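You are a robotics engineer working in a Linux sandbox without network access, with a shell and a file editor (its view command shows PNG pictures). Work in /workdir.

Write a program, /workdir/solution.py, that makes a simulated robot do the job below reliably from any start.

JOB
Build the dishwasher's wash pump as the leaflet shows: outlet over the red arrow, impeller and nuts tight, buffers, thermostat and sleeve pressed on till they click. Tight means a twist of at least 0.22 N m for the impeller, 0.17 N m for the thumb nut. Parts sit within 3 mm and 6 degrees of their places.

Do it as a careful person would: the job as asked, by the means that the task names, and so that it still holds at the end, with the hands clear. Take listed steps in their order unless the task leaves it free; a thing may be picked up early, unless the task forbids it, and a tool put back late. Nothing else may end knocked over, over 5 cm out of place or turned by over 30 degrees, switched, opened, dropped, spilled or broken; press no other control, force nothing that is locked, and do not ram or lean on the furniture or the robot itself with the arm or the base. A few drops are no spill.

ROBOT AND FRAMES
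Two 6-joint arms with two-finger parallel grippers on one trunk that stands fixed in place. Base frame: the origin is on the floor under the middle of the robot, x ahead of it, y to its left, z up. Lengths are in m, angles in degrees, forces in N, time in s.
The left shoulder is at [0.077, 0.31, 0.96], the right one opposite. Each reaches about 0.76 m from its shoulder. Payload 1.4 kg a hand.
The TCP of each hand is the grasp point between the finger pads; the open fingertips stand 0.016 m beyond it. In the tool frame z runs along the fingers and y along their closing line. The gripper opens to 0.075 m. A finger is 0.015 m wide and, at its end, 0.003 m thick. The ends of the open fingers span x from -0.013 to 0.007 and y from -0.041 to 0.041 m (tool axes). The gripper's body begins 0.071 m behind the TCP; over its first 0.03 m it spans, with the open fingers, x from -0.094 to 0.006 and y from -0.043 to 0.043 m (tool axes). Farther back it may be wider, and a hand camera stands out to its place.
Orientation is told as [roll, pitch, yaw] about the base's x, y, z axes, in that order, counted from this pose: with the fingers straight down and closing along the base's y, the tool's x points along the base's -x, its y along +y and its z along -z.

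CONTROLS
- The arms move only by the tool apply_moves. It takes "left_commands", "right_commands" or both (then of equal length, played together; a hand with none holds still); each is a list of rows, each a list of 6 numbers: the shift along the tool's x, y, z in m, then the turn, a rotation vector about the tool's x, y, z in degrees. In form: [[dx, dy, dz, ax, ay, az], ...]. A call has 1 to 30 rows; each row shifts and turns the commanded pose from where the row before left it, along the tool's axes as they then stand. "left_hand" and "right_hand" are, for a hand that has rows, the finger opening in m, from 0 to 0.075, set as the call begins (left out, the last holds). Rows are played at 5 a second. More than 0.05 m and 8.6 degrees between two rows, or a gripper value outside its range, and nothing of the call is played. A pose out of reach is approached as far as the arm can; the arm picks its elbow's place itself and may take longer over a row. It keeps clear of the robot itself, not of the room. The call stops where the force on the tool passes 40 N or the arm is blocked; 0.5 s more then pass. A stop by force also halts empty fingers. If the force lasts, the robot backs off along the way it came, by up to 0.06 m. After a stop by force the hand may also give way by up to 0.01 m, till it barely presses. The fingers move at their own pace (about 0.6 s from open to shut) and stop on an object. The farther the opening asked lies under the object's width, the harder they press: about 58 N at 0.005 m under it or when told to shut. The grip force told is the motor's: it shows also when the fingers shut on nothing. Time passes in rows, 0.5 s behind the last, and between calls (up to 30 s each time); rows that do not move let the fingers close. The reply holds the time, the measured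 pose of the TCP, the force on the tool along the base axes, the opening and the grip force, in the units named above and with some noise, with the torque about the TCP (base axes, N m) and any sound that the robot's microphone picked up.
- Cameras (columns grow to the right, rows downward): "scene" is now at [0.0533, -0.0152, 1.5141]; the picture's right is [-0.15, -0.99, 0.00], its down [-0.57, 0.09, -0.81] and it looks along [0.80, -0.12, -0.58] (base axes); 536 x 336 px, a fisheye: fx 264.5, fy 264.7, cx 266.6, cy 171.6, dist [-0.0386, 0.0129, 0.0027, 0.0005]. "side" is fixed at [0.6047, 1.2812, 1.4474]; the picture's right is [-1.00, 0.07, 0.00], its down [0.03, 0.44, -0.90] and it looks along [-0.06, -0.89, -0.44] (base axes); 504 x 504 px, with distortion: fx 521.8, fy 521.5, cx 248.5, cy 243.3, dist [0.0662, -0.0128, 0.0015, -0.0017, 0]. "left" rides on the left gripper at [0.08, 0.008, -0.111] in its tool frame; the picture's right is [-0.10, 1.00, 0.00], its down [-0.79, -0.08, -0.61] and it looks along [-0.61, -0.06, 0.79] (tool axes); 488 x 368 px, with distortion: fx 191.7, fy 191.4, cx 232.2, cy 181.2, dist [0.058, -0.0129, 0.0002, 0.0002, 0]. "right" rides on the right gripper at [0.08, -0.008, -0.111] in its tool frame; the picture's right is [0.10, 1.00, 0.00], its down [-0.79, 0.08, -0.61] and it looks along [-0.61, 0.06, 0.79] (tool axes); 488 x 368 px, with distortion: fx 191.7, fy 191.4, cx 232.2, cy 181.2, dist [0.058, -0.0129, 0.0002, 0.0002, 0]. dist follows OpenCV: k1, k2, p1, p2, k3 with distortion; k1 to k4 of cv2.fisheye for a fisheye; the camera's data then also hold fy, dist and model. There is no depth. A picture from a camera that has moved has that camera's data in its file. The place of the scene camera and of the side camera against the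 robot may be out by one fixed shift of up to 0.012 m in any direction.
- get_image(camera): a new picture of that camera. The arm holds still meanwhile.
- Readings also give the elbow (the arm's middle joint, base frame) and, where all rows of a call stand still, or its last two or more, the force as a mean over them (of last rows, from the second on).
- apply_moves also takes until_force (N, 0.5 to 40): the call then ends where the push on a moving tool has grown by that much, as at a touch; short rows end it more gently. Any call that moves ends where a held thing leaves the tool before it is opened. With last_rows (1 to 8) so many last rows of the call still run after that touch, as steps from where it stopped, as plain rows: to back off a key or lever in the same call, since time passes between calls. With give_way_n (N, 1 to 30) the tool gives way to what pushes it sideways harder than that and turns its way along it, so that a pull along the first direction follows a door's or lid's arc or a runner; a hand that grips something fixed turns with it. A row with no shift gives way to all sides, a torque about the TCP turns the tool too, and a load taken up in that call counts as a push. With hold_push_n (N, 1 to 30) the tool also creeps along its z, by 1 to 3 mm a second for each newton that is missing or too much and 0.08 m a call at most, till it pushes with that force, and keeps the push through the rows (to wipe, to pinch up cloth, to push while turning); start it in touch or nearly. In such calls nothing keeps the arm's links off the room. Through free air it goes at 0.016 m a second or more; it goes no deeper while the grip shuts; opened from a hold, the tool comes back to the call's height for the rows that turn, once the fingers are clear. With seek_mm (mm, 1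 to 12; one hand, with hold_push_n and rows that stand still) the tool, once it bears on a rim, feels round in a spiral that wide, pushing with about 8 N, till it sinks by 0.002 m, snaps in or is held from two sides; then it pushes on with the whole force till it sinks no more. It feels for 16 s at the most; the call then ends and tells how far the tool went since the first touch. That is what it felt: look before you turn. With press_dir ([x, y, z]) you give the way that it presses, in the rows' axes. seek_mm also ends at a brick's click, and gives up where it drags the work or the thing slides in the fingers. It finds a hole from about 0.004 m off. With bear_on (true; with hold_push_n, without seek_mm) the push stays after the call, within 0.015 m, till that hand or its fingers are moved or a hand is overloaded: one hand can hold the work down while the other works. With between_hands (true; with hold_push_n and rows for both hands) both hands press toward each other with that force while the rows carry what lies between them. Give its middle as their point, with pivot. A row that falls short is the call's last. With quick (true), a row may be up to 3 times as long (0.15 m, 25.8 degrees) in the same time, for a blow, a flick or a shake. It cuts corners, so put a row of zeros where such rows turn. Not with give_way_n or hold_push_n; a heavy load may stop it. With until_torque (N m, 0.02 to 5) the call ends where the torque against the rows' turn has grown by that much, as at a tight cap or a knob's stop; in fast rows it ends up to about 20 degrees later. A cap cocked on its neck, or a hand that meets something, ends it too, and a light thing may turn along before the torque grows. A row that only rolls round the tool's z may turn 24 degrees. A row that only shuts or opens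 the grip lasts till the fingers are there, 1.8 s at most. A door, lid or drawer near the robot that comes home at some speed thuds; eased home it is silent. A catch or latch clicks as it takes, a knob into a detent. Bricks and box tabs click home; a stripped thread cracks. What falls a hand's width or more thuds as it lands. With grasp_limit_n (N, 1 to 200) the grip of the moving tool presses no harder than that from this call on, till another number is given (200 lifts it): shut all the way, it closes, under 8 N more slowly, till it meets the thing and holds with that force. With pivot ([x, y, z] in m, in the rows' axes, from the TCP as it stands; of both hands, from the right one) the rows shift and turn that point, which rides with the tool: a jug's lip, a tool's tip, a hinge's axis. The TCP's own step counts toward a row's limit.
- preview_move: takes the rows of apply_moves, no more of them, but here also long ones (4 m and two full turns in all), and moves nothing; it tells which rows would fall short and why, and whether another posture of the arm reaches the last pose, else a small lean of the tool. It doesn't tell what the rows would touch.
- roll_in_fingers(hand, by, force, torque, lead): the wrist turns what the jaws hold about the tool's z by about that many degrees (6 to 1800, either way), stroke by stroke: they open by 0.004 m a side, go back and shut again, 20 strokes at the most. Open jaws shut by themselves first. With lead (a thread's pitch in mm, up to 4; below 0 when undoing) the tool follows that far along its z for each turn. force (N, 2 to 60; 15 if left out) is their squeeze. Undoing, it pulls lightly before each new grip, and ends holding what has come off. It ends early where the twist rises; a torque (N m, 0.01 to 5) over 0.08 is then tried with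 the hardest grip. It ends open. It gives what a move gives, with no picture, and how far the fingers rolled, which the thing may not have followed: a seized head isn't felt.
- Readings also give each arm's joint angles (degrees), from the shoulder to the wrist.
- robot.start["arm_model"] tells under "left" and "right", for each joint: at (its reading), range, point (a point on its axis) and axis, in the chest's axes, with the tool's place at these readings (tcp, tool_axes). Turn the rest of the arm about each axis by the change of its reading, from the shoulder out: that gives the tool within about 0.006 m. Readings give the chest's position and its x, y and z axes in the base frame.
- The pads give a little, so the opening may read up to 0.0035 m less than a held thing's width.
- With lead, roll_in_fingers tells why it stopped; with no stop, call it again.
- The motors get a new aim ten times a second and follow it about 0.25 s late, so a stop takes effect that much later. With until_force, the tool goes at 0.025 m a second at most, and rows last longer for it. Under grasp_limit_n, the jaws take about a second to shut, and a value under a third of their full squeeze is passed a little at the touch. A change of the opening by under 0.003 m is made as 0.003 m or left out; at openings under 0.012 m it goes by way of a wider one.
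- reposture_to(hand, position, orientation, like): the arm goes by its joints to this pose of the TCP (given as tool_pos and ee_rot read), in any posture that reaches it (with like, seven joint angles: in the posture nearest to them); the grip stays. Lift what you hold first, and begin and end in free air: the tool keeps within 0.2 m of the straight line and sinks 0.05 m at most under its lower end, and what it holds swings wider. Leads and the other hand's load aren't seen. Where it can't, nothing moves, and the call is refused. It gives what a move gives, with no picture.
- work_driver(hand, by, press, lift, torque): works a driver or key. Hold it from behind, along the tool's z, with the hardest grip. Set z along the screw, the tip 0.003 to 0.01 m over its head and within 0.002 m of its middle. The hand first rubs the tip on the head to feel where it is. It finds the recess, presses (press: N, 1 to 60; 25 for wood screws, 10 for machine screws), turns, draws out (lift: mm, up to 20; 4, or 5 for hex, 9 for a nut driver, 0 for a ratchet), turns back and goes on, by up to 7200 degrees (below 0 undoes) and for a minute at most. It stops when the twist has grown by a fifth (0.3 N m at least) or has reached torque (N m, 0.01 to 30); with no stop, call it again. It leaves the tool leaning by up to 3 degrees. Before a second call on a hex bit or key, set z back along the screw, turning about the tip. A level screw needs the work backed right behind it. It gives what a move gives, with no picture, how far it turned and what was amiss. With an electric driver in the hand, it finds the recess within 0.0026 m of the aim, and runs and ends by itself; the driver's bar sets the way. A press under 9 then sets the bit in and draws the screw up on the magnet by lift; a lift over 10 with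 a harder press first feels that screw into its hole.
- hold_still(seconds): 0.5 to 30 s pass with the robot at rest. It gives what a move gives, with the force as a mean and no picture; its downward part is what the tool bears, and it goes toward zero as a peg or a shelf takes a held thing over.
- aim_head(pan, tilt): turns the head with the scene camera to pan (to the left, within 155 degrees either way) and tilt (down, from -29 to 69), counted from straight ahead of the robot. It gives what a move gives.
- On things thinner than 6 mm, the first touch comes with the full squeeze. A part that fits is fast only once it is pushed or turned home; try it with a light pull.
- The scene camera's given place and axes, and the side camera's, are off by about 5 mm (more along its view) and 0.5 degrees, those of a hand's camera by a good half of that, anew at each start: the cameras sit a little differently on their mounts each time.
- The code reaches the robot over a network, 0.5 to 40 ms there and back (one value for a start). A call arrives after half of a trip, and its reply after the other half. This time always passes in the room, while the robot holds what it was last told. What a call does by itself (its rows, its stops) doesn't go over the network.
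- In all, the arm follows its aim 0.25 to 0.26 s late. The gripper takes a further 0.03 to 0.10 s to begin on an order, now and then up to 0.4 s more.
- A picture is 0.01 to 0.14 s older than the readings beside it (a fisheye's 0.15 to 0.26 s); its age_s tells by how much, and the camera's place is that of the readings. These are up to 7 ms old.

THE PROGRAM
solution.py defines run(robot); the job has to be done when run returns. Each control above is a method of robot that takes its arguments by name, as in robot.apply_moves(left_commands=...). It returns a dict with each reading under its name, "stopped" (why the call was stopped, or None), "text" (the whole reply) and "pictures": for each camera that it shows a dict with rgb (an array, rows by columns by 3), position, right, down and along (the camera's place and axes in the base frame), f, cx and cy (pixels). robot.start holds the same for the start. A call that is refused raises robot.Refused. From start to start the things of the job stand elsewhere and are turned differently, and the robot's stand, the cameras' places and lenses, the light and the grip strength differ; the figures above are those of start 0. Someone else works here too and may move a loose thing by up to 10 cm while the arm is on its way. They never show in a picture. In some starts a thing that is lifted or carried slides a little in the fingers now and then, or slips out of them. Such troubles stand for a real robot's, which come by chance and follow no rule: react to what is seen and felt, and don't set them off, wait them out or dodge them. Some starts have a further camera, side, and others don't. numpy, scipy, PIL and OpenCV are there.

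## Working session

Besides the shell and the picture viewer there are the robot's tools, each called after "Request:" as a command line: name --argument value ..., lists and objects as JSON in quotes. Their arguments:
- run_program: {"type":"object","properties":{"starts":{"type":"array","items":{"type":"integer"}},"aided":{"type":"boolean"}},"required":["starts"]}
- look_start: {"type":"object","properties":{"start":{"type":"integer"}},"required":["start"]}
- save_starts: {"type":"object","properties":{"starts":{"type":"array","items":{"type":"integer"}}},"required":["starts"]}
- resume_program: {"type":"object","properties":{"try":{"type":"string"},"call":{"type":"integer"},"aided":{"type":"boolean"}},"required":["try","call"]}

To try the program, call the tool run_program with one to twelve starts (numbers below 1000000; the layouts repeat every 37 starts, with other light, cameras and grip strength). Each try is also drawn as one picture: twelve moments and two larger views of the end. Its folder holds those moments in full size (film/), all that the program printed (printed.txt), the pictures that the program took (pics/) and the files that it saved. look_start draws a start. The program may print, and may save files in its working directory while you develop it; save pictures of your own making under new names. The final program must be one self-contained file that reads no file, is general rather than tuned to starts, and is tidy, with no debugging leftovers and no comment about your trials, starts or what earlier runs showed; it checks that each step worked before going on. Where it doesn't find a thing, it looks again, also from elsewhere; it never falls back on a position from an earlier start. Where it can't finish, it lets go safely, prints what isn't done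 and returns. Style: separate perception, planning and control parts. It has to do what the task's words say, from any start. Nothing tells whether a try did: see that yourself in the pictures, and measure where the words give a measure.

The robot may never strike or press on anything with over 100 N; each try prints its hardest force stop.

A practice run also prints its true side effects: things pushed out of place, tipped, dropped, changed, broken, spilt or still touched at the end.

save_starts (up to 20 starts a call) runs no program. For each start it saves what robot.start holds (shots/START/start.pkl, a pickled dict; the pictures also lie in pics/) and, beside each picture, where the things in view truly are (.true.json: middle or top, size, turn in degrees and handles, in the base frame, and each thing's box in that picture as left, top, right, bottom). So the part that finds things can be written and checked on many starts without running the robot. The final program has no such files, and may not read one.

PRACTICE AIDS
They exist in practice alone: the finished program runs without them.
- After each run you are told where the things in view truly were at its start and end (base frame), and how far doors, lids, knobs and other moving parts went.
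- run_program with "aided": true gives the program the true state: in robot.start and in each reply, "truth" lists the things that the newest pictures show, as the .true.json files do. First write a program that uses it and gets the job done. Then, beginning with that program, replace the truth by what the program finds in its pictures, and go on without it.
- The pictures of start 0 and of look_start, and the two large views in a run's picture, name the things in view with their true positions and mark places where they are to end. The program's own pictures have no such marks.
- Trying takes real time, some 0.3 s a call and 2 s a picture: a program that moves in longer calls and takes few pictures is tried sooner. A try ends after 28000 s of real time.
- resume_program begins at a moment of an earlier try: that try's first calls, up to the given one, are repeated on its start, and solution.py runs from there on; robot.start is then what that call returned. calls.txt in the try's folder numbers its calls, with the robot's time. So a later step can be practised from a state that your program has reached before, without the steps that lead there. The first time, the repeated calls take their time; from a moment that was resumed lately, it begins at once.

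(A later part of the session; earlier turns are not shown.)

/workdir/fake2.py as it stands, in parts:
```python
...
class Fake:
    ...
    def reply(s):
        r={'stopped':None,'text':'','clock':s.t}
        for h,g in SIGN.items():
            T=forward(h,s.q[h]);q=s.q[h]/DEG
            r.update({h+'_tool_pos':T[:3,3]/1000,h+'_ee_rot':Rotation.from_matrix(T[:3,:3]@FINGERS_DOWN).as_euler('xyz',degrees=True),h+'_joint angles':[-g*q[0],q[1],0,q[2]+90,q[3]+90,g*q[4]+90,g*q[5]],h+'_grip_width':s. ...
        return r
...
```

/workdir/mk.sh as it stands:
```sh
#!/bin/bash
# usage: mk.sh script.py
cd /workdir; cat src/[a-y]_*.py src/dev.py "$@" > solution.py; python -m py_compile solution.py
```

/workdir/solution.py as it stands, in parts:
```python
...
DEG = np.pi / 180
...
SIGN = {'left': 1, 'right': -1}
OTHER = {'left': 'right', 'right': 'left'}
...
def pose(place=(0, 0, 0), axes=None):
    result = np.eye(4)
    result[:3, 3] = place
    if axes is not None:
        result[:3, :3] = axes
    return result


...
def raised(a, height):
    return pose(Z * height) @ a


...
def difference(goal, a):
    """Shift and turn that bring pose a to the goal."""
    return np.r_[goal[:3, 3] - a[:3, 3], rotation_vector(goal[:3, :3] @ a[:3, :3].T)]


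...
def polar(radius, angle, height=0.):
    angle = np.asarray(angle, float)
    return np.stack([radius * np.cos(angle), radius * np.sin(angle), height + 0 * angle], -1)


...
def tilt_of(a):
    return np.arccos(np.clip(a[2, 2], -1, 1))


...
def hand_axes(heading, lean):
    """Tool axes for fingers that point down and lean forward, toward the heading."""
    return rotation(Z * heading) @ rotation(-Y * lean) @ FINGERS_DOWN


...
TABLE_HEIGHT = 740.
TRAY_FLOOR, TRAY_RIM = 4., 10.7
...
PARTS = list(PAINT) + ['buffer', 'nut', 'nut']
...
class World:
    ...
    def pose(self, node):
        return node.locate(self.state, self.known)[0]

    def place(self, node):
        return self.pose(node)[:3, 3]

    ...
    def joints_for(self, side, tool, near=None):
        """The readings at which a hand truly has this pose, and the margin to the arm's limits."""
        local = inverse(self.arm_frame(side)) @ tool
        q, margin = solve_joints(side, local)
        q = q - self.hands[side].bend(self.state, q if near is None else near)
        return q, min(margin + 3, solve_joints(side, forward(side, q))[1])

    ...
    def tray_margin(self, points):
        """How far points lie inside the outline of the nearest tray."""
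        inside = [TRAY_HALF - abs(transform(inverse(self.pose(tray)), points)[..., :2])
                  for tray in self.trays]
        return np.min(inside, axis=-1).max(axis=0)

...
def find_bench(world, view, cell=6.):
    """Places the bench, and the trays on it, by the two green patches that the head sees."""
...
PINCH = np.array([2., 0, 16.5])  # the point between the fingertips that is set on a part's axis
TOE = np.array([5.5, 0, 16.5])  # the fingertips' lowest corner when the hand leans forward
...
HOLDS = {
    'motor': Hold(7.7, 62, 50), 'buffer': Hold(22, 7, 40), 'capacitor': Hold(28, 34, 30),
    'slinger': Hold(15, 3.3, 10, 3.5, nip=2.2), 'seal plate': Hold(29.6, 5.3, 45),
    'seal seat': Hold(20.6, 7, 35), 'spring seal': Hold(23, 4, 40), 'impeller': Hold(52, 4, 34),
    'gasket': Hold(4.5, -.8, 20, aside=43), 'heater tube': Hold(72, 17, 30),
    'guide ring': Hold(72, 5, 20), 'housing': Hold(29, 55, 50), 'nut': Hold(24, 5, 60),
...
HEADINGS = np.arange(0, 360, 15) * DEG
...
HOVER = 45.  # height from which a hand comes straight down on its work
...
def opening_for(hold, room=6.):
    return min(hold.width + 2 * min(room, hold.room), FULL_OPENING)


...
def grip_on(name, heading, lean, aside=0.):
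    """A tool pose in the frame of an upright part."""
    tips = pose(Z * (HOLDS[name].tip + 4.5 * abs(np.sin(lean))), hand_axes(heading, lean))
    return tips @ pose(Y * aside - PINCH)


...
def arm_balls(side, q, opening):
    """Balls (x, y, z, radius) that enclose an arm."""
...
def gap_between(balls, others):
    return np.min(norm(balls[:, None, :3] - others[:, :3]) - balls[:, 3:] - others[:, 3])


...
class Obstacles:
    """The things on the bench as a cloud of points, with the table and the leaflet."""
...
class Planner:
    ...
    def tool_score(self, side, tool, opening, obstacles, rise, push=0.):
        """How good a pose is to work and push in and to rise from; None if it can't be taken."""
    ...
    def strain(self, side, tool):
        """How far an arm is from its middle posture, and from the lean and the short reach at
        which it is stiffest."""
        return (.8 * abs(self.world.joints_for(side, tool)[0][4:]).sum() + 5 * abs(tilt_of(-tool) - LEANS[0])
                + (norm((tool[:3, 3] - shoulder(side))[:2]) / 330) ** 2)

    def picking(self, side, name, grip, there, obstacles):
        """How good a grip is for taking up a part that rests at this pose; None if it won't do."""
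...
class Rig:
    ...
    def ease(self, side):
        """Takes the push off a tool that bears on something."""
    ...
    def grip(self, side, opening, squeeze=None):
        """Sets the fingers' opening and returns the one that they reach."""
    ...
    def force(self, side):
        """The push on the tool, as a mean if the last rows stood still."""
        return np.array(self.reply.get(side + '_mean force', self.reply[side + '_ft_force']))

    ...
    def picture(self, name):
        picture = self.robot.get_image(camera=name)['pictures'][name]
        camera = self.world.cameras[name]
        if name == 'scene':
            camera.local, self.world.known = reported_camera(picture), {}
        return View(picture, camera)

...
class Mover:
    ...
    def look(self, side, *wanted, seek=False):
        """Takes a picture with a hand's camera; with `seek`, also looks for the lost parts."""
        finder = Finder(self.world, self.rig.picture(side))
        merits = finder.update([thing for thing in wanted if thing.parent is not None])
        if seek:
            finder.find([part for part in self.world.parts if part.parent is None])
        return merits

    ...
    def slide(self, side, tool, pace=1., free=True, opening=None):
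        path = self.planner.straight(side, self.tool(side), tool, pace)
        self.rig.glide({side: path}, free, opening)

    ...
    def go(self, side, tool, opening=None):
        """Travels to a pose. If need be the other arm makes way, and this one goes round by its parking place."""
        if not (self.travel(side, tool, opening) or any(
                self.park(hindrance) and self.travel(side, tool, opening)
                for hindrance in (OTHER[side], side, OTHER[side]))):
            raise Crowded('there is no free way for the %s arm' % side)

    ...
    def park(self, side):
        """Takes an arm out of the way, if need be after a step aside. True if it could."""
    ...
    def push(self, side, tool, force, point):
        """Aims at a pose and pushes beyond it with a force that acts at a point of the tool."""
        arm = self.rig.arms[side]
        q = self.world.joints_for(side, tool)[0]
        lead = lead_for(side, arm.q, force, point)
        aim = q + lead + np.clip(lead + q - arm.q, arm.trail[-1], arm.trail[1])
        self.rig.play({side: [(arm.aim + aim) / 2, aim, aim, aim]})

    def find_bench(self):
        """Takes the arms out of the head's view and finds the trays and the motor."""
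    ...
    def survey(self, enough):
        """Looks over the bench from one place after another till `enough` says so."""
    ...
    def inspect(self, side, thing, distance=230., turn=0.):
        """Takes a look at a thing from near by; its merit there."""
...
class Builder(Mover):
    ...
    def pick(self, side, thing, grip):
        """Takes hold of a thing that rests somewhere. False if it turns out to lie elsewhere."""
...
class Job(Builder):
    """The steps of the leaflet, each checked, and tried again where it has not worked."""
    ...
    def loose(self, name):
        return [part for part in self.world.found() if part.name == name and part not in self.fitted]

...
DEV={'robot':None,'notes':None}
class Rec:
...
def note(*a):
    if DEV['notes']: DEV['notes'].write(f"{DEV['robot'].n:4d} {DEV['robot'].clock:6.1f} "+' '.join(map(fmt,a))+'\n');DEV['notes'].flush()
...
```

```bash
cd /workdir; cat src/g_control.py src/h_moves.py; cat src/dev.py; cat x9.py
```

```text
# =============================================================================================
# Control: joint moves that make up for friction and softness
# =============================================================================================

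ROWS_PER_CALL = 30
LONGEST_LEAD = 114.  # of the aim over the tool; with much more the arm counts as blocked
FRICTION = np.array([.3, .8, .7, .5, .4, .4]) * DEG  # how far each joint trails its aim
ASTRAY = 2.2 * DEG  # a joint that trails so much farther in free air follows another aim


class Arm:
    """One arm's readings and aims, as joint angles."""

    def __init__(self, side, reply):
        self.side = side
        self.q = self.aim = reported_joints(reply, side)
        self.trail = {-1: -FRICTION.copy(), 1: FRICTION.copy()}
        self.sense = np.zeros(6)

    def expected_trail(self, sense):
        return np.where(sense > 0, self.trail[1], self.trail[-1])

    def aims_along(self, path):
        """Aims under which the joints follow a path; also which way each joint moved last."""
        aim, last, sense, aims = self.aim, self.q, np.zeros(6), []
        for q in path:
            moving = abs(q - last) > .03 * DEG
            sense = np.where(moving, np.sign(q - last), sense)
            last = np.where(moving, q, last)
            aim = np.where(sense != 0, last + self.expected_trail(sense), aim)
            aims.append(aim)
        return aims, sense

    def learn_trail(self, sense):
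        """After a move through free air, how far the joints trail shows their friction."""
        surprise = np.clip(self.aim - self.q - self.expected_trail(sense), -.4 * DEG, .4 * DEG)
        for way, trail in self.trail.items():
            trail += surprise * np.where(sense == way, .7, .15) * (sense != 0)

    def astray(self):
        lag = self.aim - self.q
        return abs(lag - np.clip(lag, self.trail[-1], self.trail[1])).max() > ASTRAY

    def lead(self):
        """How far the aim lies ahead of the tool."""
        return norm(difference(forward(self.side, self.aim), forward(self.side, self.q))[:3])

    def rows_to(self, aims, quick):
        """Rows of apply_moves that lead through the aims."""
        rows, last = [], forward(self.side, self.aim)
        for aim in np.clip(aims, *JOINT_ENDS):
            goal = forward(self.side, aim)
            gap = difference(goal, last)
            count = int(max(norm(gap[:3]) / 49.5, norm(gap[3:]) / (8.55 * DEG)) / (3 if quick else 1)) + 1
            for step in [between(last, goal, (k + 1) / count) for k in range(count)]:
                change = inverse(last) @ step
                rows.append(np.r_[change[:3, 3] / 1000, rotation_vector(change[:3, :3]) / DEG])
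                last = step
            self.aim = aim
        return [row.tolist() for row in rows]


class Rig:
    """The robot's controls; every reply is passed on to the world's estimate."""

    def __init__(self, robot, world):
        self.robot, self.world = robot, world
        self.arms = {side: Arm(side, robot.start) for side in SIGN}
        self.reply, self.clicks = robot.start, 0
        self.take(robot.start)

    def take(self, reply):
        self.reply = reply
        self.clicks += any(sound in str(reply.get('heard')) for sound in ('snap', 'click'))
        for side, arm in self.arms.items():
            q = reported_joints(reply, side)
            arm.sense = np.where(abs(q - arm.q) > .15 * DEG, np.sign(q - arm.q), arm.sense)
            arm.q = q
            self.world.joints_moved(side, q, arm.sense, reply[side + '_grip_width'] * 1000)
        return reply

    def play(self, aims, **options):
        """Plays aims for one arm or both."""
        rows = {side: self.arms[side].rows_to(aims[side], options.get('quick')) for side in aims}
        length = max(map(len, rows.values()))
        for first in range(0, length, ROWS_PER_CALL):
            commands = {side + '_commands': (own + [[0.] * 6] * (length - len(own)))
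                        [first:first + ROWS_PER_CALL] for side, own in rows.items()}
            try:
                reply = self.take(self.robot.apply_moves(**commands, **options))
            except self.robot.Refused as refusal:
                reply = {'stopped': str(refusal)}
            if reply['stopped'] or any('out of reach' in key for key in reply):
                note('cut', reply['stopped'], [(k, v) for k, v in reply.items() if 'reach' in k])
                for side in aims:
                    self.arms[side].aim = self.arms[side].q
                    self.settle_aim(side)
                if not reply['stopped']:
                    raise Crowded('a move fell short')
                raise (Slipped if 'left the tool' in reply['stopped'] else Trouble)(reply['stopped'])

    def glide(self, paths, free=True, opening=None, **options):
        """Moves along joint paths; `free` says that nothing can be in the way."""
        plans = {side: self.arms[side].aims_along(path) for side, path in paths.items()}
        if opening is not None:
            options.update({side + '_hand': opening / 1000 for side in paths})
        self.play({side: aims for side, (aims, _) in plans.items()}, **options)
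        for side, (_, sense) in plans.items() if free else ():
            arm = self.arms[side]
            if arm.astray():
                note('astray', side, (arm.aim - arm.q) / DEG)
                self.settle_aim(side)
                self.play({side: arm.aims_along([(arm.q + paths[side][-1]) / 2, paths[side][-1]])[0]})
            else:
                arm.learn_trail(sense)

    def settle_aim(self, side):
        """Makes the robot's own aim equal to the one kept here."""
        arm = self.arms[side]
        q, tool = arm.q, forward(side, arm.q)
        angles = Rotation.from_matrix(tool[:3, :3] @ FINGERS_DOWN).as_euler('xyz', degrees=True)
        with contextlib.suppress(self.robot.Refused):
            self.take(self.robot.reposture_to(hand=side, position=(tool[:3, 3] / 1000).tolist(),
                                              orientation=angles.tolist()))
            arm.aim = q

    def ease(self, side):
        """Takes the push off a tool that bears on something."""
        arm = self.arms[side]
        for _ in range(3):
            lead = arm.aim - arm.q
            self.play({side: [arm.q + lead / 2, arm.q]})
            if abs(lead).max() < 4 * DEG:
                break

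    def grip(self, side, opening, squeeze=None):
        """Sets the fingers' opening and returns the one that they reach."""
        options = {side + '_hand': opening / 1000}
        if squeeze:
            options['grasp_limit_n'] = squeeze
        try:
            self.play({side: [self.arms[side].aim] * 2}, **options)
        except Slipped:
            self.play({side: [self.arms[side].aim] * 2}, **options)
        return self.world.hands[side].opening

    def force(self, side):
        """The push on the tool, as a mean if the last rows stood still."""
        return np.array(self.reply.get(side + '_mean force', self.reply[side + '_ft_force']))

    def twist(self, side):
        """The torque (N m) that resists the tool's turning clockwise about the vertical."""
        return self.reply[side + '_torque'][2]

    def picture(self, name):
        picture = self.robot.get_image(camera=name)['pictures'][name]
        camera = self.world.cameras[name]
        if name == 'scene':
            camera.local, self.world.known = reported_camera(picture), {}
        return View(picture, camera)

    def head_picture(self, pan, tilt):
        self.take(self.robot.aim_head(pan=pan, tilt=tilt))
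        self.take(self.robot.hold_still(seconds=.5))
        return self.picture('scene')


# =============================================================================================
# Skills: moving the hands and looking
# =============================================================================================

JOINT_SETS = [list(joints) for count in range(1, 7) for joints in itertools.combinations(range(6), count)]
# Places over a tray (x, y in the bench's frame, for the left side), distances and turns to look from.
SURVEY = [(-85, 320, 330, 0), (55, 290, 260, -10), (-110, 420, 240, 15), (-195, 380, 210, 0),
          (-130, 260, 230, -10), (40, 440, 260, 10), (-150, 80, 260, 0), (-30, 300, 210, 30),
          (60, 120, 280, 0), (40, 500, 210, 50), (-150, 150, 210, 50), (110, 150, 210, 0),
          (-150, 380, 210, 0), (110, 380, 210, 0), (-60, 40, 210, -50)]


class Mover:
    """Moves of the hands, and the looks that keep the estimate up to date."""

    def __init__(self, robot):
        self.world = World(robot.start)
        self.rig, self.planner = Rig(robot, self.world), Planner(self.world)

    def tool(self, side):
        return self.world.pose(self.world.hands[side])

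    def held(self, side):
        return next((t for t in self.world.things if t.parent is self.world.hands[side]), None)

    def look(self, side, *wanted, seek=False):
        """Takes a picture with a hand's camera; with `seek`, also looks for the lost parts."""
        finder = Finder(self.world, self.rig.picture(side))
        merits = finder.update([thing for thing in wanted if thing.parent is not None])
        if seek:
            finder.find([part for part in self.world.parts if part.parent is None])
        return merits

    def watch(self, thing, *others):
        """Looks at a thing with each hand's camera that has it in sight; its best merit."""
        merits = [self.look(side, thing, *others).get(thing, 0) for side in SIGN
                  if thing.parent is not None and self.planner.in_sight(side, thing)]
        return max(merits, default=0)

    def slide(self, side, tool, pace=1., free=True, opening=None):
        path = self.planner.straight(side, self.tool(side), tool, pace)
        self.rig.glide({side: path}, free, opening)

    def lift(self, side, height, pace=1.):
        """Straight up toward this height. At the end of the arm's reach the hand leans, or stops short."""
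        tips = self.tool(side) @ pose(PINCH)
        across = polar(DEG, bearing(tips[:3, 3] - shoulder(side)) - 90 * DEG)
        for share, lean in itertools.product((1, .75, .5, .25), (0, 3, -3, 7, -7, 12)):
            goal = pose(tips[:3, 3] + Z * height * share, rotation(across * lean) @ tips[:3, :3]) @ pose(-PINCH)
            if self.world.joints_for(side, goal)[1] > -4:
                return self.slide(side, goal, pace)

    def travel(self, side, tool, opening=None):
        """Travels to a pose if there is a free way. True if there was."""
        path = self.planner.route(side, tool)
        if path is not None:
            self.rig.glide({side: path}, opening=opening)
        return path is not None

    def go(self, side, tool, opening=None):
        """Travels to a pose. If need be the other arm makes way, and this one goes round by its parking place."""
        if not (self.travel(side, tool, opening) or any(
                self.park(hindrance) and self.travel(side, tool, opening)
                for hindrance in (OTHER[side], side, OTHER[side]))):
            raise Crowded('there is no free way for the %s arm' % side)

    def go_both(self, tools, opening=None):
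        """Both arms travel, at the same time if their ways keep apart."""
        paths = {side: self.planner.route(side, tool) for side, tool in tools.items()}
        if None not in paths.values() and self.planner.keep_apart(paths):
            return self.rig.glide(paths, opening=opening)
        for side in sorted(tools, key=lambda side: paths[side] is None):
            self.go(side, tools[side], opening)

    @staticmethod
    def parking(side):
        return pose((250, 520 * SIGN[side], 990), hand_axes(35 * DEG * SIGN[side], 15 * DEG))

    def park(self, side):
        """Takes an arm out of the way, if need be after a step aside. True if it could."""
        sidesteps = [pose((x, y * SIGN[side], z)) @ self.tool(side)
                     for x, y, z in ((0, 90, 20), (-60, 40, 20), (-40, 0, 70), (40, 60, 20))]
        for sidestep in [None] + sidesteps:
            with contextlib.suppress(Crowded):
                if sidestep is None or self.planner.margin(side, [sidestep]) > LEAST_MARGIN and self.travel(side, sidestep):
                    if self.travel(side, self.parking(side)):
                        return True
        return False

    def creep(self, side, point, twist, radius=0., free=True):
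        """A small move of a point that rides with the hand, by the joints that make it most
        exactly. The turn about the vertical counts as it shows at the given radius."""
        world, arm = self.world, self.rig.arms[side]
        base, true = world.arm_frame(side), arm.q + world.hands[side].bend(world.state, arm.q)
        slope = np.kron(np.eye(2), base[:3, :3]) @ jacobian(side, true, transform(inverse(base), point))
        weights = np.array([1, 1, .4, 14, 14, radius + 3])
        slope, wanted = slope * weights[:, None], twist * weights
        options = []
        for joints in JOINT_SETS:
            step = np.zeros(6)
            step[joints] = np.linalg.solve(slope[:, joints].T @ slope[:, joints] + 20 * np.eye(len(joints)),
                                           slope[:, joints].T @ wanted)
            step = np.clip(arm.q + step, np.minimum(JOINT_LOW, arm.q), np.maximum(JOINT_HIGH, arm.q)) - arm.q
            turning_back = step * (arm.aim - arm.q) < 0
            scatter = np.where(turning_back, (.2, .1, .1, .07, .07, .07), .03) * (step != 0) * DEG
            options.append((norm(slope @ step - wanted) ** 2 + norm(norm(slope.T) * scatter) ** 2, step))
        step, before = min(options, key=lambda option: option[0])[1], arm.q
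        self.rig.glide({side: [arm.q + step * share for share in ((.7, 1) if twist[2] < -2 else (1,))]}, free)
        note('creep', twist[:3], 'dq', step / DEG, 'miss', (arm.q - before - step) / DEG, (slope @ (arm.q - before) - wanted)[:3] / weights[:3])

    def push(self, side, tool, force, point):
        """Aims at a pose and pushes beyond it with a force that acts at a point of the tool."""
        arm = self.rig.arms[side]
        q = self.world.joints_for(side, tool)[0]
        lead = lead_for(side, arm.q, force, point)
        aim = q + lead + np.clip(lead + q - arm.q, arm.trail[-1], arm.trail[1])
        self.rig.play({side: [(arm.aim + aim) / 2, aim, aim, aim]})

    def find_bench(self):
        """Takes the arms out of the head's view and finds the trays and the motor."""
        world, rig = self.world, self.rig
        for side in SIGN:
            Fitter(world, View(rig.robot.start['pictures'][side], world.cameras[side])).fit(
                [world.hands[side].fingers])
            rig.settle_aim(side)
        rig.glide({side: self.planner.straight(side, self.tool(side), pose((0, 80 * sign, 10)) @ self.parking(side))
                   for side, sign in SIGN.items()})
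        if not any(find_bench(world, view) and Finder(world, view).find_motor() for view in self.head_views()):
            raise Trouble('the bench with the motor is not in sight')

    def head_views(self):
        for pan, tilt in ((0, 62), (0, 50), (25, 55), (-25, 55)):
            yield self.rig.head_picture(pan, tilt)

    def find_motor(self):
        """Makes sure of the motor's place from the head, and looks for it if it has been moved."""
        world = self.world
        self.go_both({side: self.parking(side) for side in SIGN})
        for view in self.head_views():
            finder, before = Finder(world, view), world.snapshot()
            if finder.merit(world.motor) > SEEN:
                return
            world.restore(before)
            if finder.find_motor():
                return
        raise Lost('the motor is not in sight')

    def survey(self, enough):
        """Looks over the bench from one place after another till `enough` says so."""
        world = self.world
        for x, y, distance, turn in SURVEY:
            tools = {side: self.planner.viewpoint(
                side, transform(world.pose(world.bench), (x, y * sign, 0)), distance, turn * sign * DEG)
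                for side, sign in SIGN.items()}
            tools = {side: tool for side, tool in tools.items() if tool is not None}
            for group in [tools] if y > 200 else [{side: tool} for side, tool in tools.items()]:
                if group and not enough():
                    self.go_both(group, FULL_OPENING)
                    for side in group:
                        self.look(side, seek=True)
                    note('survey missing', [p.name for p in world.parts if p.parent is None])

    def inspect(self, side, thing, distance=230., turn=0.):
        """Takes a look at a thing from near by; its merit there."""
        middle = transform(self.world.pose(thing), thing.shape.middle)
        tool = self.planner.viewpoint(side, middle, distance, turn)
        if tool is None:
            return 0
        self.go(side, tool)
        return self.look(side, thing).get(thing, 0)

    def search(self, thing, site, seat):
        """Takes a thing to have fallen at a site, and looks for it on its seat and around there."""
        world = self.world
        near_seat = norm((site - transform(world.pose(seat.base), seat.local[:3, 3]))[:2]) < 30
        site = np.r_[site[:2], world.support_height(site)]
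        world.lose(thing)
        for side, turn in itertools.product(sorted(SIGN, key=lambda side: norm(site - shoulder(side))), (-30, 30)):
            tool = self.planner.viewpoint(side, site, 270, turn * DEG)
            if tool is not None and thing.parent is None:
                self.go(side, tool, FULL_OPENING)
                finder = Finder(world, self.rig.picture(side))
                finder.update()
                if not (near_seat and finder.find_on_seat(thing, seat)):
                    finder.find([thing])
                note('search', thing.name, thing.parent and world.pose(thing)[:3, 2:].T, true_of(thing) if thing.parent else '')

    def examine(self, thing):
        """Looks at a fallen part from several sides to tell which way up it lies."""
        world, rivals, count = self.world, [], 0
        middle = transform(world.pose(thing), thing.shape.middle)
        for side, turn in itertools.product(sorted(SIGN, key=lambda side: norm(middle - shoulder(side))), (-50, 50, 0)):
            tool = self.planner.viewpoint(side, middle, 160, turn * DEG, 20 * DEG)
            if tool is not None:
                self.go(side, tool, FULL_OPENING)
                rivals, count = Finder(world, self.rig.picture(side)).weigh_rests(thing, rivals), count + 1
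                if count > 3 or count > 1 and (len(rivals) < 2 or rivals[0][0] > rivals[1][0] + .12):
                    break
        thing.fallen, thing.strayed = is_tipped(thing.local), False
        if count and rivals[0][0] / count < GONE:
            world.disbelieve(thing)
        note('examined', thing.name, thing.parent and world.pose(thing)[:3, 2:].T, true_of(thing) if thing.parent else '')


import pickle,time,os,traceback
np.set_printoptions(precision=2,suppress=True,linewidth=220)
DEV={'robot':None,'notes':None}
class Rec:
    def __init__(s,robot):
        s.robot=robot;s.start=robot.start;s.Refused=robot.Refused;s.f=open('log.pkl','wb');s.n=0;s.t=time.time();s.clock=robot.start.get('clock',0)
        pickle.dump(('start',{},robot.start),s.f);DEV.update(robot=s,notes=open('notes.txt','w'),looks=open('looks.pkl','wb'))
    def __getattr__(s,name):
        def call(**kw):
            r=getattr(s.robot,name)(**kw);s.n+=1;pickle.dump((name,kw,r),s.f);s.f.flush();s.clock=r.get('clock',s.clock)
            if s.clock>2600 or time.time()-s.t>6200: raise RuntimeError('time is up')
            T={}
            for t in r.get('truth') or []: T.setdefault(TRUE_NAMES.get(t['name'],t['name']),[]).append(t)
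            if T: DEV['truth']={**({'motor':DEV['truth']['motor']} if 'motor' in DEV.get('truth',{}) else {}),**T}
            for k,v in r.items():
                if 'sound' in k or 'heard' in k or 'micro' in k or 'leaves' in k or 'slip' in k: note('SOUND',k,v)
            return r
        return call
def fmt(x):
    if isinstance(x,(float,np.floating)): return f'{x:.2f}'
    if isinstance(x,dict): return '{'+' '.join(f'{getattr(k,"name",k)}:{fmt(v)}' for k,v in x.items())+'}'
    return str(x)
def note(*a):
    if DEV['notes']: DEV['notes'].write(f"{DEV['robot'].n:4d} {DEV['robot'].clock:6.1f} "+' '.join(map(fmt,a))+'\n');DEV['notes'].flush()
def all_nodes(w): return [w.bench,*w.hands.values(),*w.cameras.values(),*w.things,w.floor]
def dump_world(w,kind=np.float64):
    N=all_nodes(w);ix=lambda n:None if n is None else N.index(n)
    return dict(state=w.state.copy(),cov=w.covariance.astype(kind),nodes=[(ix(n.parent),n.local,n.misses) if isinstance(n,Node) else (n.q,n.sense,n.opening) for n in N[:-1]])
def load_world(w,d):
    N=all_nodes(w);w.state=d['state'].copy();w.covariance=d['cov'].astype(float);w.known={}
    for n,x in zip(N,d['nodes']):
        if isinstance(n,Node): n.parent,n.local,n.misses=None if x[0] is None else N[x[0]],x[1],x[2]
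        else: n.q,n.sense,n.opening=x
_update=Finder.update
def _logged(self,wanted=()):
    if not DEV['notes']: return _update(self,wanted)
    w=self.world;a=dump_world(w,np.float32);m=_update(self,wanted);b=dump_world(w);b['cov']=None
    pickle.dump((DEV['robot'].n,self.view.camera.name,[w.things.index(t) for t in wanted],a,b),DEV['looks']);DEV['looks'].flush()
    note('look',self.view.camera.name,{t:m.get(t,-1.) for t in wanted});return m
Finder.update=_logged
TRUE_NAMES={'wash motor':'motor','slinger ring':'slinger','housing gasket':'gasket','pump housing':'housing','motor capacitor':'capacitor','thumb nut':'nut','inlet sleeve':'sleeve','rubber buffer':'buffer'}
def true_of(thing):
    T=DEV.get('truth') or {};m=T.get('motor')
    if not m: return ''
    R=rotation(Z*(m[0]['yaw']+90)*DEG);o=np.array(m[0]['centre'])*1000;o[2]=740
    L=[((np.array(t['centre'])*1000-o)@R,t) for t in T.get(thing.name,[])]
    if not L: return 'TRUE none'
    w=DEV['world'];c,t=min(L,key=lambda l:norm(l[0]-w.relative(thing,w.motor)[:3,3]))
    return f"TRUE {c[:2].round(1)} z {t['foot_top_z'][0]*1000-740:.0f}..{t['foot_top_z'][1]*1000-740:.0f} yaw {t['yaw']-m[0]['yaw']:.1f} tilt {t['tilt']} myaw {m[0]['yaw']}"
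def run(robot):
    robot=Rec(robot);job=Job(robot);w=DEV['world']=job.world;left=list(STEPS)
    try:
        job.set_up();note('motor now',w.place(w.motor))
        while left:
            note('STEP',len(STEPS)-len(left),left[0].part,time.time()-robot.t,time.process_time())
            job.carry_out(left[0]);left.pop(0)
        job.go_both({side:job.parking(side) for side in SIGN})
        print('The pump is assembled.')
    except Exception as trouble:
        note('FAILED',len(STEPS)-len(left),trouble);note(traceback.format_exc());print('Stopped:',len(STEPS)-len(left),trouble)
        try: job.withdraw(job.seat_for((left or STEPS)[0]))
        except Exception: note(traceback.format_exc())
    note('END',time.time()-robot.t,time.process_time())
```

```bash
cd /workdir; sed -n 283,340p src/f_plan.py; sed -n 225,255p src/c_world.py; sed -n 140,170p src/e_find.py; grep -n "def hand_axes" -A8 src/a_geometry.py; grep -n "def lead_for" -A12 src/*.py
```

```text
    def placing(self, side, name, grip, seat, obstacles):
        """The best of a seat's equivalent turns for a part held with this grip, and its score."""
        folds, best = SHAPES[name].folds, (None, None)
        if tilt_of(seat.local) > .1 or name == 'motor':
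            turns = [0]
        elif folds and seat.base is not self.world.bench:
            turns = np.arange(folds) * 2 * np.pi / folds
        else:
            turns = HEADINGS
        above, rise = self.world.pose(seat.base), seat.clear + 20 - seat.drop
        for turn in turns:
            local = seat.local @ turned(Z * turn)
            scores = []
            for twist in np.linspace(0, seat.twist, 1 + int(abs(seat.twist) / .5)):
                tool = raised(above @ local @ turned(Z * twist), seat.drop) @ grip
                scores.append(self.tool_score(side, tool, opening_for(HOLDS[name], 4), obstacles, rise, seat.push))
                if scores[-1] is None:
                    break
            if scores[-1] is not None:
                score = min(scores) - self.strain(side, above @ local @ grip)
                if best[0] is None or score > best[0]:
                    best = score, seat._replace(local=local)
        return best

    def transfer(self, thing, there, seat, sides=SIGN):
        """The best way for one hand to bring a part from this pose to a seat, or None."""
        obstacles, plans = Obstacles(self.world, self.world.family(thing)), []
        for pick in self.picks(thing.name, there, grips_on(thing.name, there), obstacles, sides):
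            score, chosen = self.placing(pick.side, thing.name, pick.grip, seat, obstacles)
            if chosen:
                plans.append(pick._replace(score=pick.score + score, seat=chosen))
        return max(plans, key=lambda plan: plan.score, default=None)

    def drawing(self, place, turn):
        """The next pull of the motor toward a place on the bench; None if none is needed or will do.
        Each hand tends to turn it its own way, so a turn that it has taken calls for the other."""
        motor = self.world.motor
        way = (place - motor.local[:3, 3]) * (1, 1, 0)
        for most in (10 * DEG, 20 * DEG) if norm(way) > 25 else ():
            seat = Seat(self.world.bench, pose(way / np.ceil(norm(way) / DRAG)) @ motor.local)
            plan = self.transfer(motor, self.world.pose(motor), seat, [s for s in SIGN if SIGN[s] * turn < most])
            if plan:
                return plan
        return None

    def touch(self, thing, spots, opening, push):
        """The best way to set the fingertips on a thing, or None. Each spot is a point in the
        thing's frame, a heading of the hand in the room and a bonus."""
        there, plans = self.world.pose(thing), []
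        obstacles = Obstacles(self.world, [thing] + [thing.parent] * (thing.parent is not self.world.motor))
        for side, (spot, heading, bonus), lean in itertools.product(SIGN, spots, LEANS):
            tool = pose(transform(there, spot), hand_axes(heading, lean)) @ pose(-TOE)
            score = self.tool_score(side, tool, opening, obstacles, HOVER, push)
            if score is not None:
                plans.append(Plan(score + bonus - 2 * self.strain(side, tool), side, inverse(there) @ tool, None))
        return max(plans, key=lambda plan: plan.score, default=None)

    def twist_range(self, side, thing, tool_at):
    def add(self, name):
        """A thing that has not been found yet."""
        self.things.append(Node(self, name, None, pose(), np.zeros(6), SHAPES[name]))
        return self.things[-1]

    def tray_margin(self, points):
        """How far points lie inside the outline of the nearest tray."""
        inside = [TRAY_HALF - abs(transform(inverse(self.pose(tray)), points)[..., :2])
                  for tray in self.trays]
        return np.min(inside, axis=-1).max(axis=0)

    def motor_margin(self, points):
        """How far points lie inside the outline of the motor's base."""
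        return np.min(BASE_HALF - abs(transform(inverse(self.pose(self.motor)), points)[..., :2]), axis=-1)

    def support_height(self, points):
        return TABLE_HEIGHT + np.where(self.motor_margin(points) > 0, BASE_TOP,
                                       TRAY_FLOOR * (self.tray_margin(points) > 0))

    def set_over(self, thing, there, place):
        """A pose shifted so that a part rests on what lies under a place, with its middle over it."""
        there = grounded(thing.name, there)
        shift = (place - transform(there, thing.shape.middle)) * (1, 1, 0)
        return pose(shift + Z * self.support_height(place)) @ there


        world, before, scores = self.world, self.world.snapshot(), []
        for guess in poses if len(poses) > 2 else ():
            world.lay(thing, guess, np.zeros(6))
            lines = self.linearise(self.sample([thing]), world.state)
            scores.append(self.colour_match(thing) * sum(
                self.view.edge_score(pixels[None], normals, 2)[0] / len(pixels)
                for pixels, normals, *_ in lines))
        world.restore(before)
        return [poses[k] for k in np.argsort(scores)[-2 - len(poses) // 8:]] or poses

    def on_rim(self, thing, place):
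        """Could a part at this place be lying partly on a tray's rim?"""
        return abs(self.world.tray_margin(place) - 1.5) < thing.shape.radius + 1.5

    def candidates(self, thing, spots):
        count = 3 + 3 * PARTS.count(thing.name) + 3 * thing.fallen
        for poses in resting_ways(thing.name, thing.fallen):
            for spot in self.likely_spots(thing.name, poses[0], spots, count):
                guesses = self.likely_turns(thing, [pose(spot) @ rest for rest in poses])
                deviation = spread(3, .3, .3, 8 * (len(poses) > 1))
                merit, there = self.best_fit(thing, guesses, deviation)
                if thing.shape.radius < 25 and self.on_rim(thing, spot):
                    tilted, other = self.best_fit(thing, [raised(g, 3) for g in guesses],
                                                  deviation + spread(1, 3, 15, 0))
                    if tilted > merit + .05:
                        merit, there, deviation = tilted - .05, other, deviation + spread(1, 3, 10, 0)
                if merit > least_merit(thing) and all(norm(spot - mirage) > 12 for mirage in thing.mirages):
                    yield merit, thing.name, there, deviation

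    def find(self, things):
        """Looks for these lost parts; each place goes to the kind that explains it best."""
147:def hand_axes(heading, lean):
148-    """Tool axes for fingers that point down and lean forward, toward the heading."""
149-    return rotation(Z * heading) @ rotation(-Y * lean) @ FINGERS_DOWN
150-
151-
152-def shoulder(side):
153-    return np.array([60., 300. * SIGN[side], 960.])
154-
155-
src/a_geometry.py:209:def lead_for(side, q, force, point):
src/a_geometry.py-210-    """How far the joints' aims must lie ahead of q to push with a force at a point of the tool."""
src/a_geometry.py-211-    slope = jacobian(side, q, transform(forward(side, q), point))
src/a_geometry.py-212-    return slope[:3].T @ force / 1000 / STIFFNESS
src/a_geometry.py-213-
src/a_geometry.py-214-
src/a_geometry.py-215-def reported_tool(reply, side):
src/a_geometry.py-216-    axes = Rotation.from_euler('xyz', reply[side + '_ee_rot'], degrees=True).as_matrix()
src/a_geometry.py-217-    return pose(np.multiply(reply[side + '_tool_pos'], 1000), axes @ FINGERS_DOWN)
src/a_geometry.py-218-
src/a_geometry.py-219-
src/a_geometry.py-220-def reported_joints(reply, side):
src/a_geometry.py-221-    """Joint angles that agree best with both the rounded tool pose and the rounded angles."""
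```

```bash
cd /workdir; ls runs | grep -E "start(22|59|96|21|5)$"; cut -c1-170 runs/023_start22/notes.txt 2>/dev/null | tail -50; ls shots | head -50 | tr '\n' ' '
```

```text
008_start22
011_start21
015_start22
017_start59
019_start22
020_start22
021_start22
022_start22
023_start21
023_start5
025_start21
025_start5
0 1 10 11 12 13 14 15 16 17 18 19 2 20 21 22 23 24 25 26 27 28 29 3 30 31 32 33 34 35 36 37 38 39 4 5 6 7 8 9 
```

```bash
cd /workdir; grep -v -E "creep|look|refit" runs/022_start22/notes.txt | cut -c1-200 | tail -50; for s in 5 21 22; do python - <<E
import json,glob
for f in glob.glob('shots/$s/pics/*scene.true.json'):
    d=json.load(open(f)); d=d if isinstance(d,list) else d.get('things',d)
    for t in d:
        if any(k in t['name'] for k in ('tray','slinger','seal seat','nut')): print($s,t['name'],t.get('centre'),t.get('foot_top_z'),t.get('tilt'),t.get('yaw'),t.get('size'))
E
done
```

```text
   6    6.8 motor 0.63
   9   11.9 turns thermostat [0.66 0.48] [ 0.03 -0.03]
   9   11.9 turns housing [ 0.31 -0.05 -0.2 ] [ 0.06 -0.02 -0.05]
   9   11.9 survey missing ['sleeve']
   9   11.9 plan right 8.00 [-0.96  0.27 -0.03]
  17   29.9 at grip nut [ 0.9  -0.18 -0.47] [ 0.16 -0.15  1.28]
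  18   31.0 gripped nut 23.40 58.20
  19   32.3 rocky [-6.76 -0.28 -0.86] [-0.16, -0.65, 0.06] [ 3.44 -0.6   5.34 -1.45 10.92  0.71] 23.40
  20   34.1 rocky [ 5.21  0.39 -4.6 ] [0.06, 0.46, 0.1] [ -4.45   0.37   3.21   0.62 -11.24  -0.66] 23.90
  21   35.8 rocky [-5.24 -0.57 -2.44] [-0.07, -0.17, -0.01] [-0.44 -0.83  3.89 -1.19 11.99  0.13] 23.50
  22   37.5 rocky [ 4.74 -0.06 -2.72] [0.1, 0.52, 0.12] [ -6.68  -0.45   3.97   0.93 -10.31  -0.38] 23.90
  23   38.8 end rocky [-4.36 -1.3  -1.49] [-0.03, -0.01, -0.03] [-4.25 -0.78  5.1  -0.73  0.21 -0.29] 23.40
  25   40.2 rockx [ 2.24  1.36 -0.69] [-0.12, 0.06, 0.07] [-4.41 -2.64  4.83  7.78  1.05  0.06] 23.20
  26   41.5 rockx [-2.67 -2.81 -1.26] [0.05, 0.31, 0.06] [-4.58  2.12  5.31 -6.91  1.45 -0.39] 23.20
  27   42.8 rockx [ 2.23  1.41 -1.42] [-0.05, 0.09, -0.01] [-4.12 -2.57  5.47  7.08  0.8   0.13] 23.20
  28   44.1 rockx [-2.65 -2.51 -2.23] [0.14, 0.27, 0.0] [-4.68  1.89  5.74 -6.83  1.79 -0.34] 23.20
  29   45.5 end rockx [ 2.7   2.16 -2.27] [-0.06, 0.24, -0.01] [-4.32 -0.36  5.96 -0.99  0.64  0.19] 23.20
  31   47.2 rocky [-5.79 -0.35 -2.58] [-0.04, 0.09, 0.0] [ 1.89 -0.51  4.51 -0.54 25.97  0.38] 24.20
  32   49.4 rocky [ 4.44  0.8  -5.68] [0.03, 0.11, 0.01] [-10.42  -1.31   0.47   0.22 -23.64  -0.92] 23.70
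  33   51.5 rocky [-4.83 -0.99 -1.29] [-0.14, -0.03, -0.27] [ 3.26  2.41  3.46  0.01 25.51  0.59] 23.90
  34   53.6 rocky [ 3.89  0.61 -3.05] [0.03, 0.19, 0.07] [-10.85   2.66   2.43   1.04 -23.97   0.09] 23.70
  35   55.3 end rocky [-4.49 -0.04 -3.56] [0.02, 0.1, 0.05] [-4.02  2.13  4.35  0.01  0.29  0.26] 23.40
  37   56.7 rockx [ 3.55  2.35 -5.  ] [-0.03, 0.22, 0.02] [-3.85 -2.61  1.95 15.85  1.12 -0.04] 23.00
  38   58.4 rockx [-2.16 -3.17 -4.16] [0.14, 0.05, 0.06] [ -6.45   7.45   1.03 -14.24   2.08  -1.14] 23.10
  39   60.1 rockx [ 3.7   2.36 -5.22] [-0.02, 0.19, 0.12] [-5.5  -2.62  2.53 15.44  0.79  0.29] 23.00
  40   61.9 rockx [-3.27 -3.45 -3.17] [0.1, 0.05, 0.02] [ -7.06   5.57   3.62 -14.48   2.25  -0.37] 23.00
  41   63.2 end rockx [ 2.46  2.52 -5.51] [0.02, 0.02, 0.01] [-6.29  0.17  3.34 -1.05  1.15  0.47] 23.00
  43   64.2 lifted [-0.1  0.4 -7.2] [0.07, 0.08, 0.02] [-6.06 -1.82 23.29 -0.98  1.34  0.75] 23.00
  44   64.2 END 153.91 12.89
5 slinger ring [0.355, 0.364, 0.749] [0.745, 0.754] 2 0.0 [0.024, 0.024, 0.009]
5 seal seat [0.395, 0.35, 0.75] [0.744, 0.756] 0 -90.0 [0.021, 0.021, 0.012]
5 thumb nut [0.395, -0.2, 0.751] [0.744, 0.758] 0 -90.0 [0.025, 0.025, 0.014]
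5 thumb nut [0.34, -0.22, 0.747] [0.74, 0.754] 0 -84.0 [0.025, 0.025, 0.014]
5 thumb nut [0.395, -0.32, 0.751] [0.744, 0.758] 0 -90.0 [0.025, 0.025, 0.014]
21 slinger ring [0.345, 0.35, 0.748] [0.744, 0.753] 0 -90.0 [0.024, 0.024, 0.009]
21 seal seat [0.305, 0.275, 0.751] [0.745, 0.757] 0 -46.0 [0.021, 0.021, 0.012]
21 thumb nut [0.345, -0.25, 0.751] [0.744, 0.758] 0 -90.0 [0.025, 0.025, 0.014]
21 thumb nut [0.319, -0.295, 0.751] [0.744, 0.758] 0 140.0 [0.025, 0.025, 0.014]
21 thumb nut [0.29, -0.366, 0.747] [0.74, 0.754] 0 165.0 [0.025, 0.025, 0.014]
22 slinger ring [0.355, 0.584, 0.745] [0.74, 0.749] 0 17.0 [0.024, 0.024, 0.009]
22 seal seat [0.395, 0.45, 0.75] [0.744, 0.756] 0 -90.0 [0.021, 0.021, 0.012]
22 thumb nut [0.395, -0.1, 0.751] [0.744, 0.758] 0 -90.0 [0.025, 0.025, 0.014]
22 thumb nut [0.395, -0.16, 0.751] [0.744, 0.758] 0 -90.0 [0.025, 0.025, 0.014]
22 thumb nut [0.355, -0.152, 0.753] [0.744, 0.762] 7 -91.0 [0.025, 0.025, 0.014]
```

```bash
cd /workdir; cat > x12.py <<'E'

def run(robot):
    robot=Rec(robot);job=Job(robot);w=DEV['world']=job.world;rig=job.rig;P=job.planner;s=int(os.getcwd().split('start')[-1])%37
    try:
        job.find_bench()
        name={5:'slinger',21:'seal seat',22:'nut'}[s]
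        job.survey(lambda:len(job.loose(name))==PARTS.count(name))
        nut=min(job.loose(name),key=lambda t:abs(w.tray_margin(w.place(t))))
        side='left' if w.place(nut)[1]>0 else 'right';other=OTHER[side]
        job.inspect(side,nut,170.);job.inspect(side,nut,170.,40*DEG*SIGN[side])
        note(nut.name,w.place(nut),w.tray_margin(w.place(nut)),tilt_of(nut.local)/DEG)
        there=w.pose(nut);foot=there[:3,3];obst=Obstacles(w,[nut]);allob=Obstacles(w)
        picks=[]
        for hi in (0,2):
            for h,l in itertools.product(HEADINGS,np.array([0,8,15,22,29,36,42])*DEG):
                g=raised(grip_on(name,h,l),hi);sc=P.picking(side,name,g,there,obst)
                if sc is not None:
                    q=w.joints_for(side,there@g)[0];picks.append((sc-hi,g,arm_balls(side,q,opening_for(HOLDS[name]))))
        note('picks',len(picks))
        holds=[]
        for r,a in itertools.product((35,50,65,80,100),np.arange(0,360,15)*DEG):
            p=foot+polar(r,a);m=w.tray_margin(p)
            if not 10<m<45: continue
            p[2]=TABLE_HEIGHT+TRAY_FLOOR
            for h,l in itertools.product(HEADINGS[::2],np.array([15,29,42])*DEG):
                tool=pose(p,hand_axes(h,l))@pose(-TOE)
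                sc=P.tool_score(other,tool,0,allob,HOVER,25)
                if sc is not None:
                    holds.append((sc-P.strain(other,tool)-r/5-m/5,tool,arm_balls(other,w.joints_for(other,tool)[0],0),r,m))
        note('holds',len(holds))
        holds.sort(key=lambda h:-h[0]);picks.sort(key=lambda p:-p[0])
        best=max(((p[0]+h[0],p,h) for p in picks[:60] for h in holds[:150] if gap_between(p[2],h[2])>18),key=lambda b:b[0])
        _,p,h=best;note('chosen r',h[3],'m',h[4],'lean',tilt_of(-p[1])/DEG,(there@p[1])[:3,1],tilt_of(-h[1])/DEG,h[1][:3,3])
        job.park(side)
        job.go(other,raised(h[1],40),0);job.look(other,nut);job.slide(other,raised(h[1],6));job.slide(other,h[1],.5,free=False)
        for f in (4,9,14,19,24):
            job.push(other,raised(h[1],-1.5),-Z*f,TOE);note('holding',f,rig.force(other),difference(job.tool(other),h[1])[:3])
        if name=='slinger': HOLDS[name]=HOLDS[name]._replace(nip=0,squeeze=25)
        else: HOLDS[name]=HOLDS[name]._replace(squeeze=60)
        try: ok=job.pick(side,nut,p[1]);note('pick',ok)
        except Trouble as e:
            note('TROUBLE',e);rig.picture(side);rig.grip(side,0,25);note('w',w.hands[side].opening)
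        start=job.tool(side);rig.picture(side);rig.picture(other)
        for f in (3,6,9,12,15,18,21,24,27):
            try: job.push(side,raised(start,2),Z*f,PINCH)
            except Trouble as e: note('TROUBLE',e);break
            d=difference(job.tool(side),start);note('pull',f,rig.force(side),rig.force(other),d/np.repeat([1,DEG],3),difference(job.tool(other),h[1])[:3],w.hands[side].opening,rig.reply.get('heard'))
            if f in (9,18,27): rig.picture(side);rig.picture(other)
            if d[2]>22: break
        rig.picture(side);rig.picture(other)
        rig.ease(side);note('eased',rig.force(side));rig.ease(other);rig.picture(side)
    except Exception: note(traceback.format_exc())
    note('END',time.time()-robot.t,time.process_time())
E
./mk.sh x12.py; wc -l solution.py
```

```text
3221 solution.py
```

Request:
run_program --starts '[21,22,5]'

```text
start 21: the program ran to its end; ended at 31 s after 13 calls; force stops 0; side effects: none; picture: runs/026_start21/film.png
truly, at the start (base frame, m): wash motor middle [0.47, -0.03, 0.804], turned -90.0 degrees; slinger ring middle [0.345, 0.35, 0.748], turned -90.0 degrees; seal plate middle [0.548, 0.315, 0.751], turned -90.0 degrees; seal seat middle [0.305, 0.275, 0.751], turned -46.0 degrees; spring seal middle [0.345, 0.248, 0.751], turned -90.0 degrees; housing gasket middle [0.558, 0.188, 0.754], turned -90.0 degrees; heater tube middle [0.423, 0.33, 0.758], turned -90.0 degrees; guide ring middle [0.438, 0.225, 0.754], turned -90.0 degrees; pump housing middle [0.548, -0.278, 0.781], turned -90.0 degrees; clamp ring middle [0.488, -0.405, 0.75], turned -90.0 degrees; motor capacitor middle [0.418, -0.232, 0.774], turned -90.0 degrees; impeller middle [0.358, 0.18, 0.752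], turned -90.0 degrees; thumb nut middle [0.345, -0.25, 0.751], turned -90.0 degrees; thumb nut middle [0.319, -0.295, 0.751], turned 140.0 degrees; thumb nut middle [0.29, -0.366, 0.747], turned 165.0 degrees; thermostat middle [0.288, -0.436, 0.747], turned 30.0 degrees
truly, at the end (base frame, m): wash motor middle [0.47, -0.03, 0.804], turned -90.0 degrees; slinger ring middle [0.345, 0.35, 0.748], turned -90.0 degrees; seal plate middle [0.548, 0.315, 0.751], turned -90.0 degrees; seal seat middle [0.305, 0.275, 0.751], turned -46.0 degrees; spring seal middle [0.345, 0.248, 0.751], turned -90.0 degrees; housing gasket middle [0.558, 0.188, 0.754], turned -90.0 degrees; heater tube middle [0.423, 0.33, 0.758], turned -90.0 degrees; guide ring middle [0.438, 0.225, 0.754], turned -90.0 degrees; pump housing middle [0.548, -0.278, 0.781], turned -90.0 degrees; clamp ring middle [0.488, -0.405, 0.75], turned -90.0 degrees; motor capacitor middle [0.418, -0.232, 0.774], turned -90.0 degrees; impeller middle [0.358, 0.18, 0.752], turned -90.0 degrees; thumb nut middle [0.345, -0.25, 0.751], turned -90.0 degrees; thumb nut middle [0.319, -0.295, 0.751], turned 140.0 degrees; thumb nut middle [0.29, -0.366, 0.747], turned 165.0 degrees; thermostat middle [0.288, -0.436, 0.747], turned 30.0 degrees

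start 22: the program ran to its end; ended at 32 s after 13 calls; force stops 0; side effects: none; picture: runs/026_start22/film.png
truly, at the start (base frame, m): wash motor middle [0.523, 0.108, 0.804], turned -91.0 degrees; slinger ring middle [0.355, 0.584, 0.745], turned 17.0 degrees; seal plate middle [0.598, 0.465, 0.751], turned -90.0 degrees; seal seat middle [0.395, 0.45, 0.75], turned -90.0 degrees; spring seal middle [0.373, 0.398, 0.751], turned -99.0 degrees; housing gasket middle [0.608, 0.338, 0.754], turned -90.0 degrees; heater tube middle [0.473, 0.48, 0.758], turned -90.0 degrees; guide ring middle [0.488, 0.375, 0.754], turned -90.0 degrees; pump housing middle [0.598, -0.128, 0.781], turned -90.0 degrees; clamp ring middle [0.538, -0.255, 0.75], turned -90.0 degrees; motor capacitor middle [0.468, -0.082, 0.774], turned -90.0 degrees; impeller middle [0.408, 0.33, 0.752], turned -90.0 degrees; thumb nut middle [0.395, -0.1, 0.751], turned -90.0 degrees; thumb nut middle [0.395, -0.16, 0.751], turned -90.0 degrees; thumb nut middle [0.355, -0.152, 0.753], turned -91.0 degrees; thermostat middle [0.52, -0.149, 0.751], turned -179.0 degrees
truly, at the end (base frame, m): wash motor middle [0.523, 0.108, 0.804], turned -91.0 degrees; slinger ring middle [0.355, 0.584, 0.745], turned 17.0 degrees; seal plate middle [0.598, 0.465, 0.751], turned -90.0 degrees; seal seat middle [0.395, 0.45, 0.75], turned -90.0 degrees; spring seal middle [0.373, 0.398, 0.751], turned -99.0 degrees; housing gasket middle [0.608, 0.338, 0.754], turned -90.0 degrees; heater tube middle [0.473, 0.48, 0.758], turned -90.0 degrees; guide ring middle [0.488, 0.375, 0.754], turned -90.0 degrees; pump housing middle [0.598, -0.128, 0.781], turned -90.0 degrees; clamp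 ring middle [0.538, -0.255, 0.75], turned -90.0 degrees; motor capacitor middle [0.468, -0.082, 0.774], turned -90.0 degrees; impeller middle [0.408, 0.33, 0.752], turned -90.0 degrees; thumb nut middle [0.395, -0.1, 0.751], turned -90.0 degrees; thumb nut middle [0.395, -0.16, 0.751], turned -90.0 degrees; thumb nut middle [0.355, -0.152, 0.753], turned -91.0 degrees; thermostat middle [0.52, -0.149, 0.751], turned -179.0 degrees

start 5: the program ran to its end; ended at 41 s after 22 calls; force stops 0; side effects: none; picture: runs/026_start5/film.png
truly, at the start (base frame, m): wash motor middle [0.52, 0.02, 0.804], turned -90.0 degrees; slinger ring middle [0.355, 0.364, 0.749], turned 0.0 degrees; seal plate middle [0.598, 0.365, 0.751], turned -90.0 degrees; seal seat middle [0.395, 0.35, 0.75], turned -90.0 degrees; spring seal middle [0.395, 0.298, 0.751], turned -90.0 degrees; housing gasket middle [0.608, 0.238, 0.754], turned -90.0 degrees; heater tube middle [0.473, 0.38, 0.758], turned -90.0 degrees; guide ring middle [0.488, 0.275, 0.754], turned -90.0 degrees; pump housing middle [0.598, -0.228, 0.781], turned -90.0 degrees; clamp ring middle [0.538, -0.355, 0.75], turned -90.0 degrees; motor capacitor middle [0.468, -0.182, 0.774], turned -90.0 degrees; impeller middle [0.408, 0.23, 0.753], turned -90.0 degrees; thumb nut middle [0.395, -0.2, 0.751], turned -90.0 degrees; thumb nut middle [0.34, -0.22, 0.747], turned -84.0 degrees; thumb nut middle [0.395, -0.32, 0.751], turned -90.0 degrees; thermostat middle [0.443, -0.242, 0.751], turned -37.0 degrees
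truly, at the end (base frame, m): wash motor middle [0.52, 0.02, 0.804], turned -90.0 degrees; slinger ring middle [0.355, 0.364, 0.749], turned 0.0 degrees; seal plate middle [0.598, 0.365, 0.751], turned -90.0 degrees; seal seat middle [0.395, 0.35, 0.75], turned -90.0 degrees; spring seal middle [0.395, 0.298, 0.751], turned -90.0 degrees; housing gasket middle [0.608, 0.238, 0.754], turned -90.0 degrees; heater tube middle [0.473, 0.38, 0.758], turned -90.0 degrees; guide ring middle [0.488, 0.275, 0.754], turned -90.0 degrees; pump housing middle [0.598, -0.228, 0.781], turned -90.0 degrees; clamp ring middle [0.538, -0.355, 0.75], turned -90.0 degrees; motor capacitor middle [0.468, -0.182, 0.774], turned -90.0 degrees; impeller middle [0.408, 0.23, 0.753], turned -90.0 degrees; thumb nut middle [0.395, -0.2, 0.751], turned -90.0 degrees; thumb nut middle [0.34, -0.22, 0.747], turned -84.0 degrees; thumb nut middle [0.395, -0.32, 0.751], turned -90.0 degrees; thermostat middle [0.443, -0.242, 0.751], turned -37.0 degrees
```

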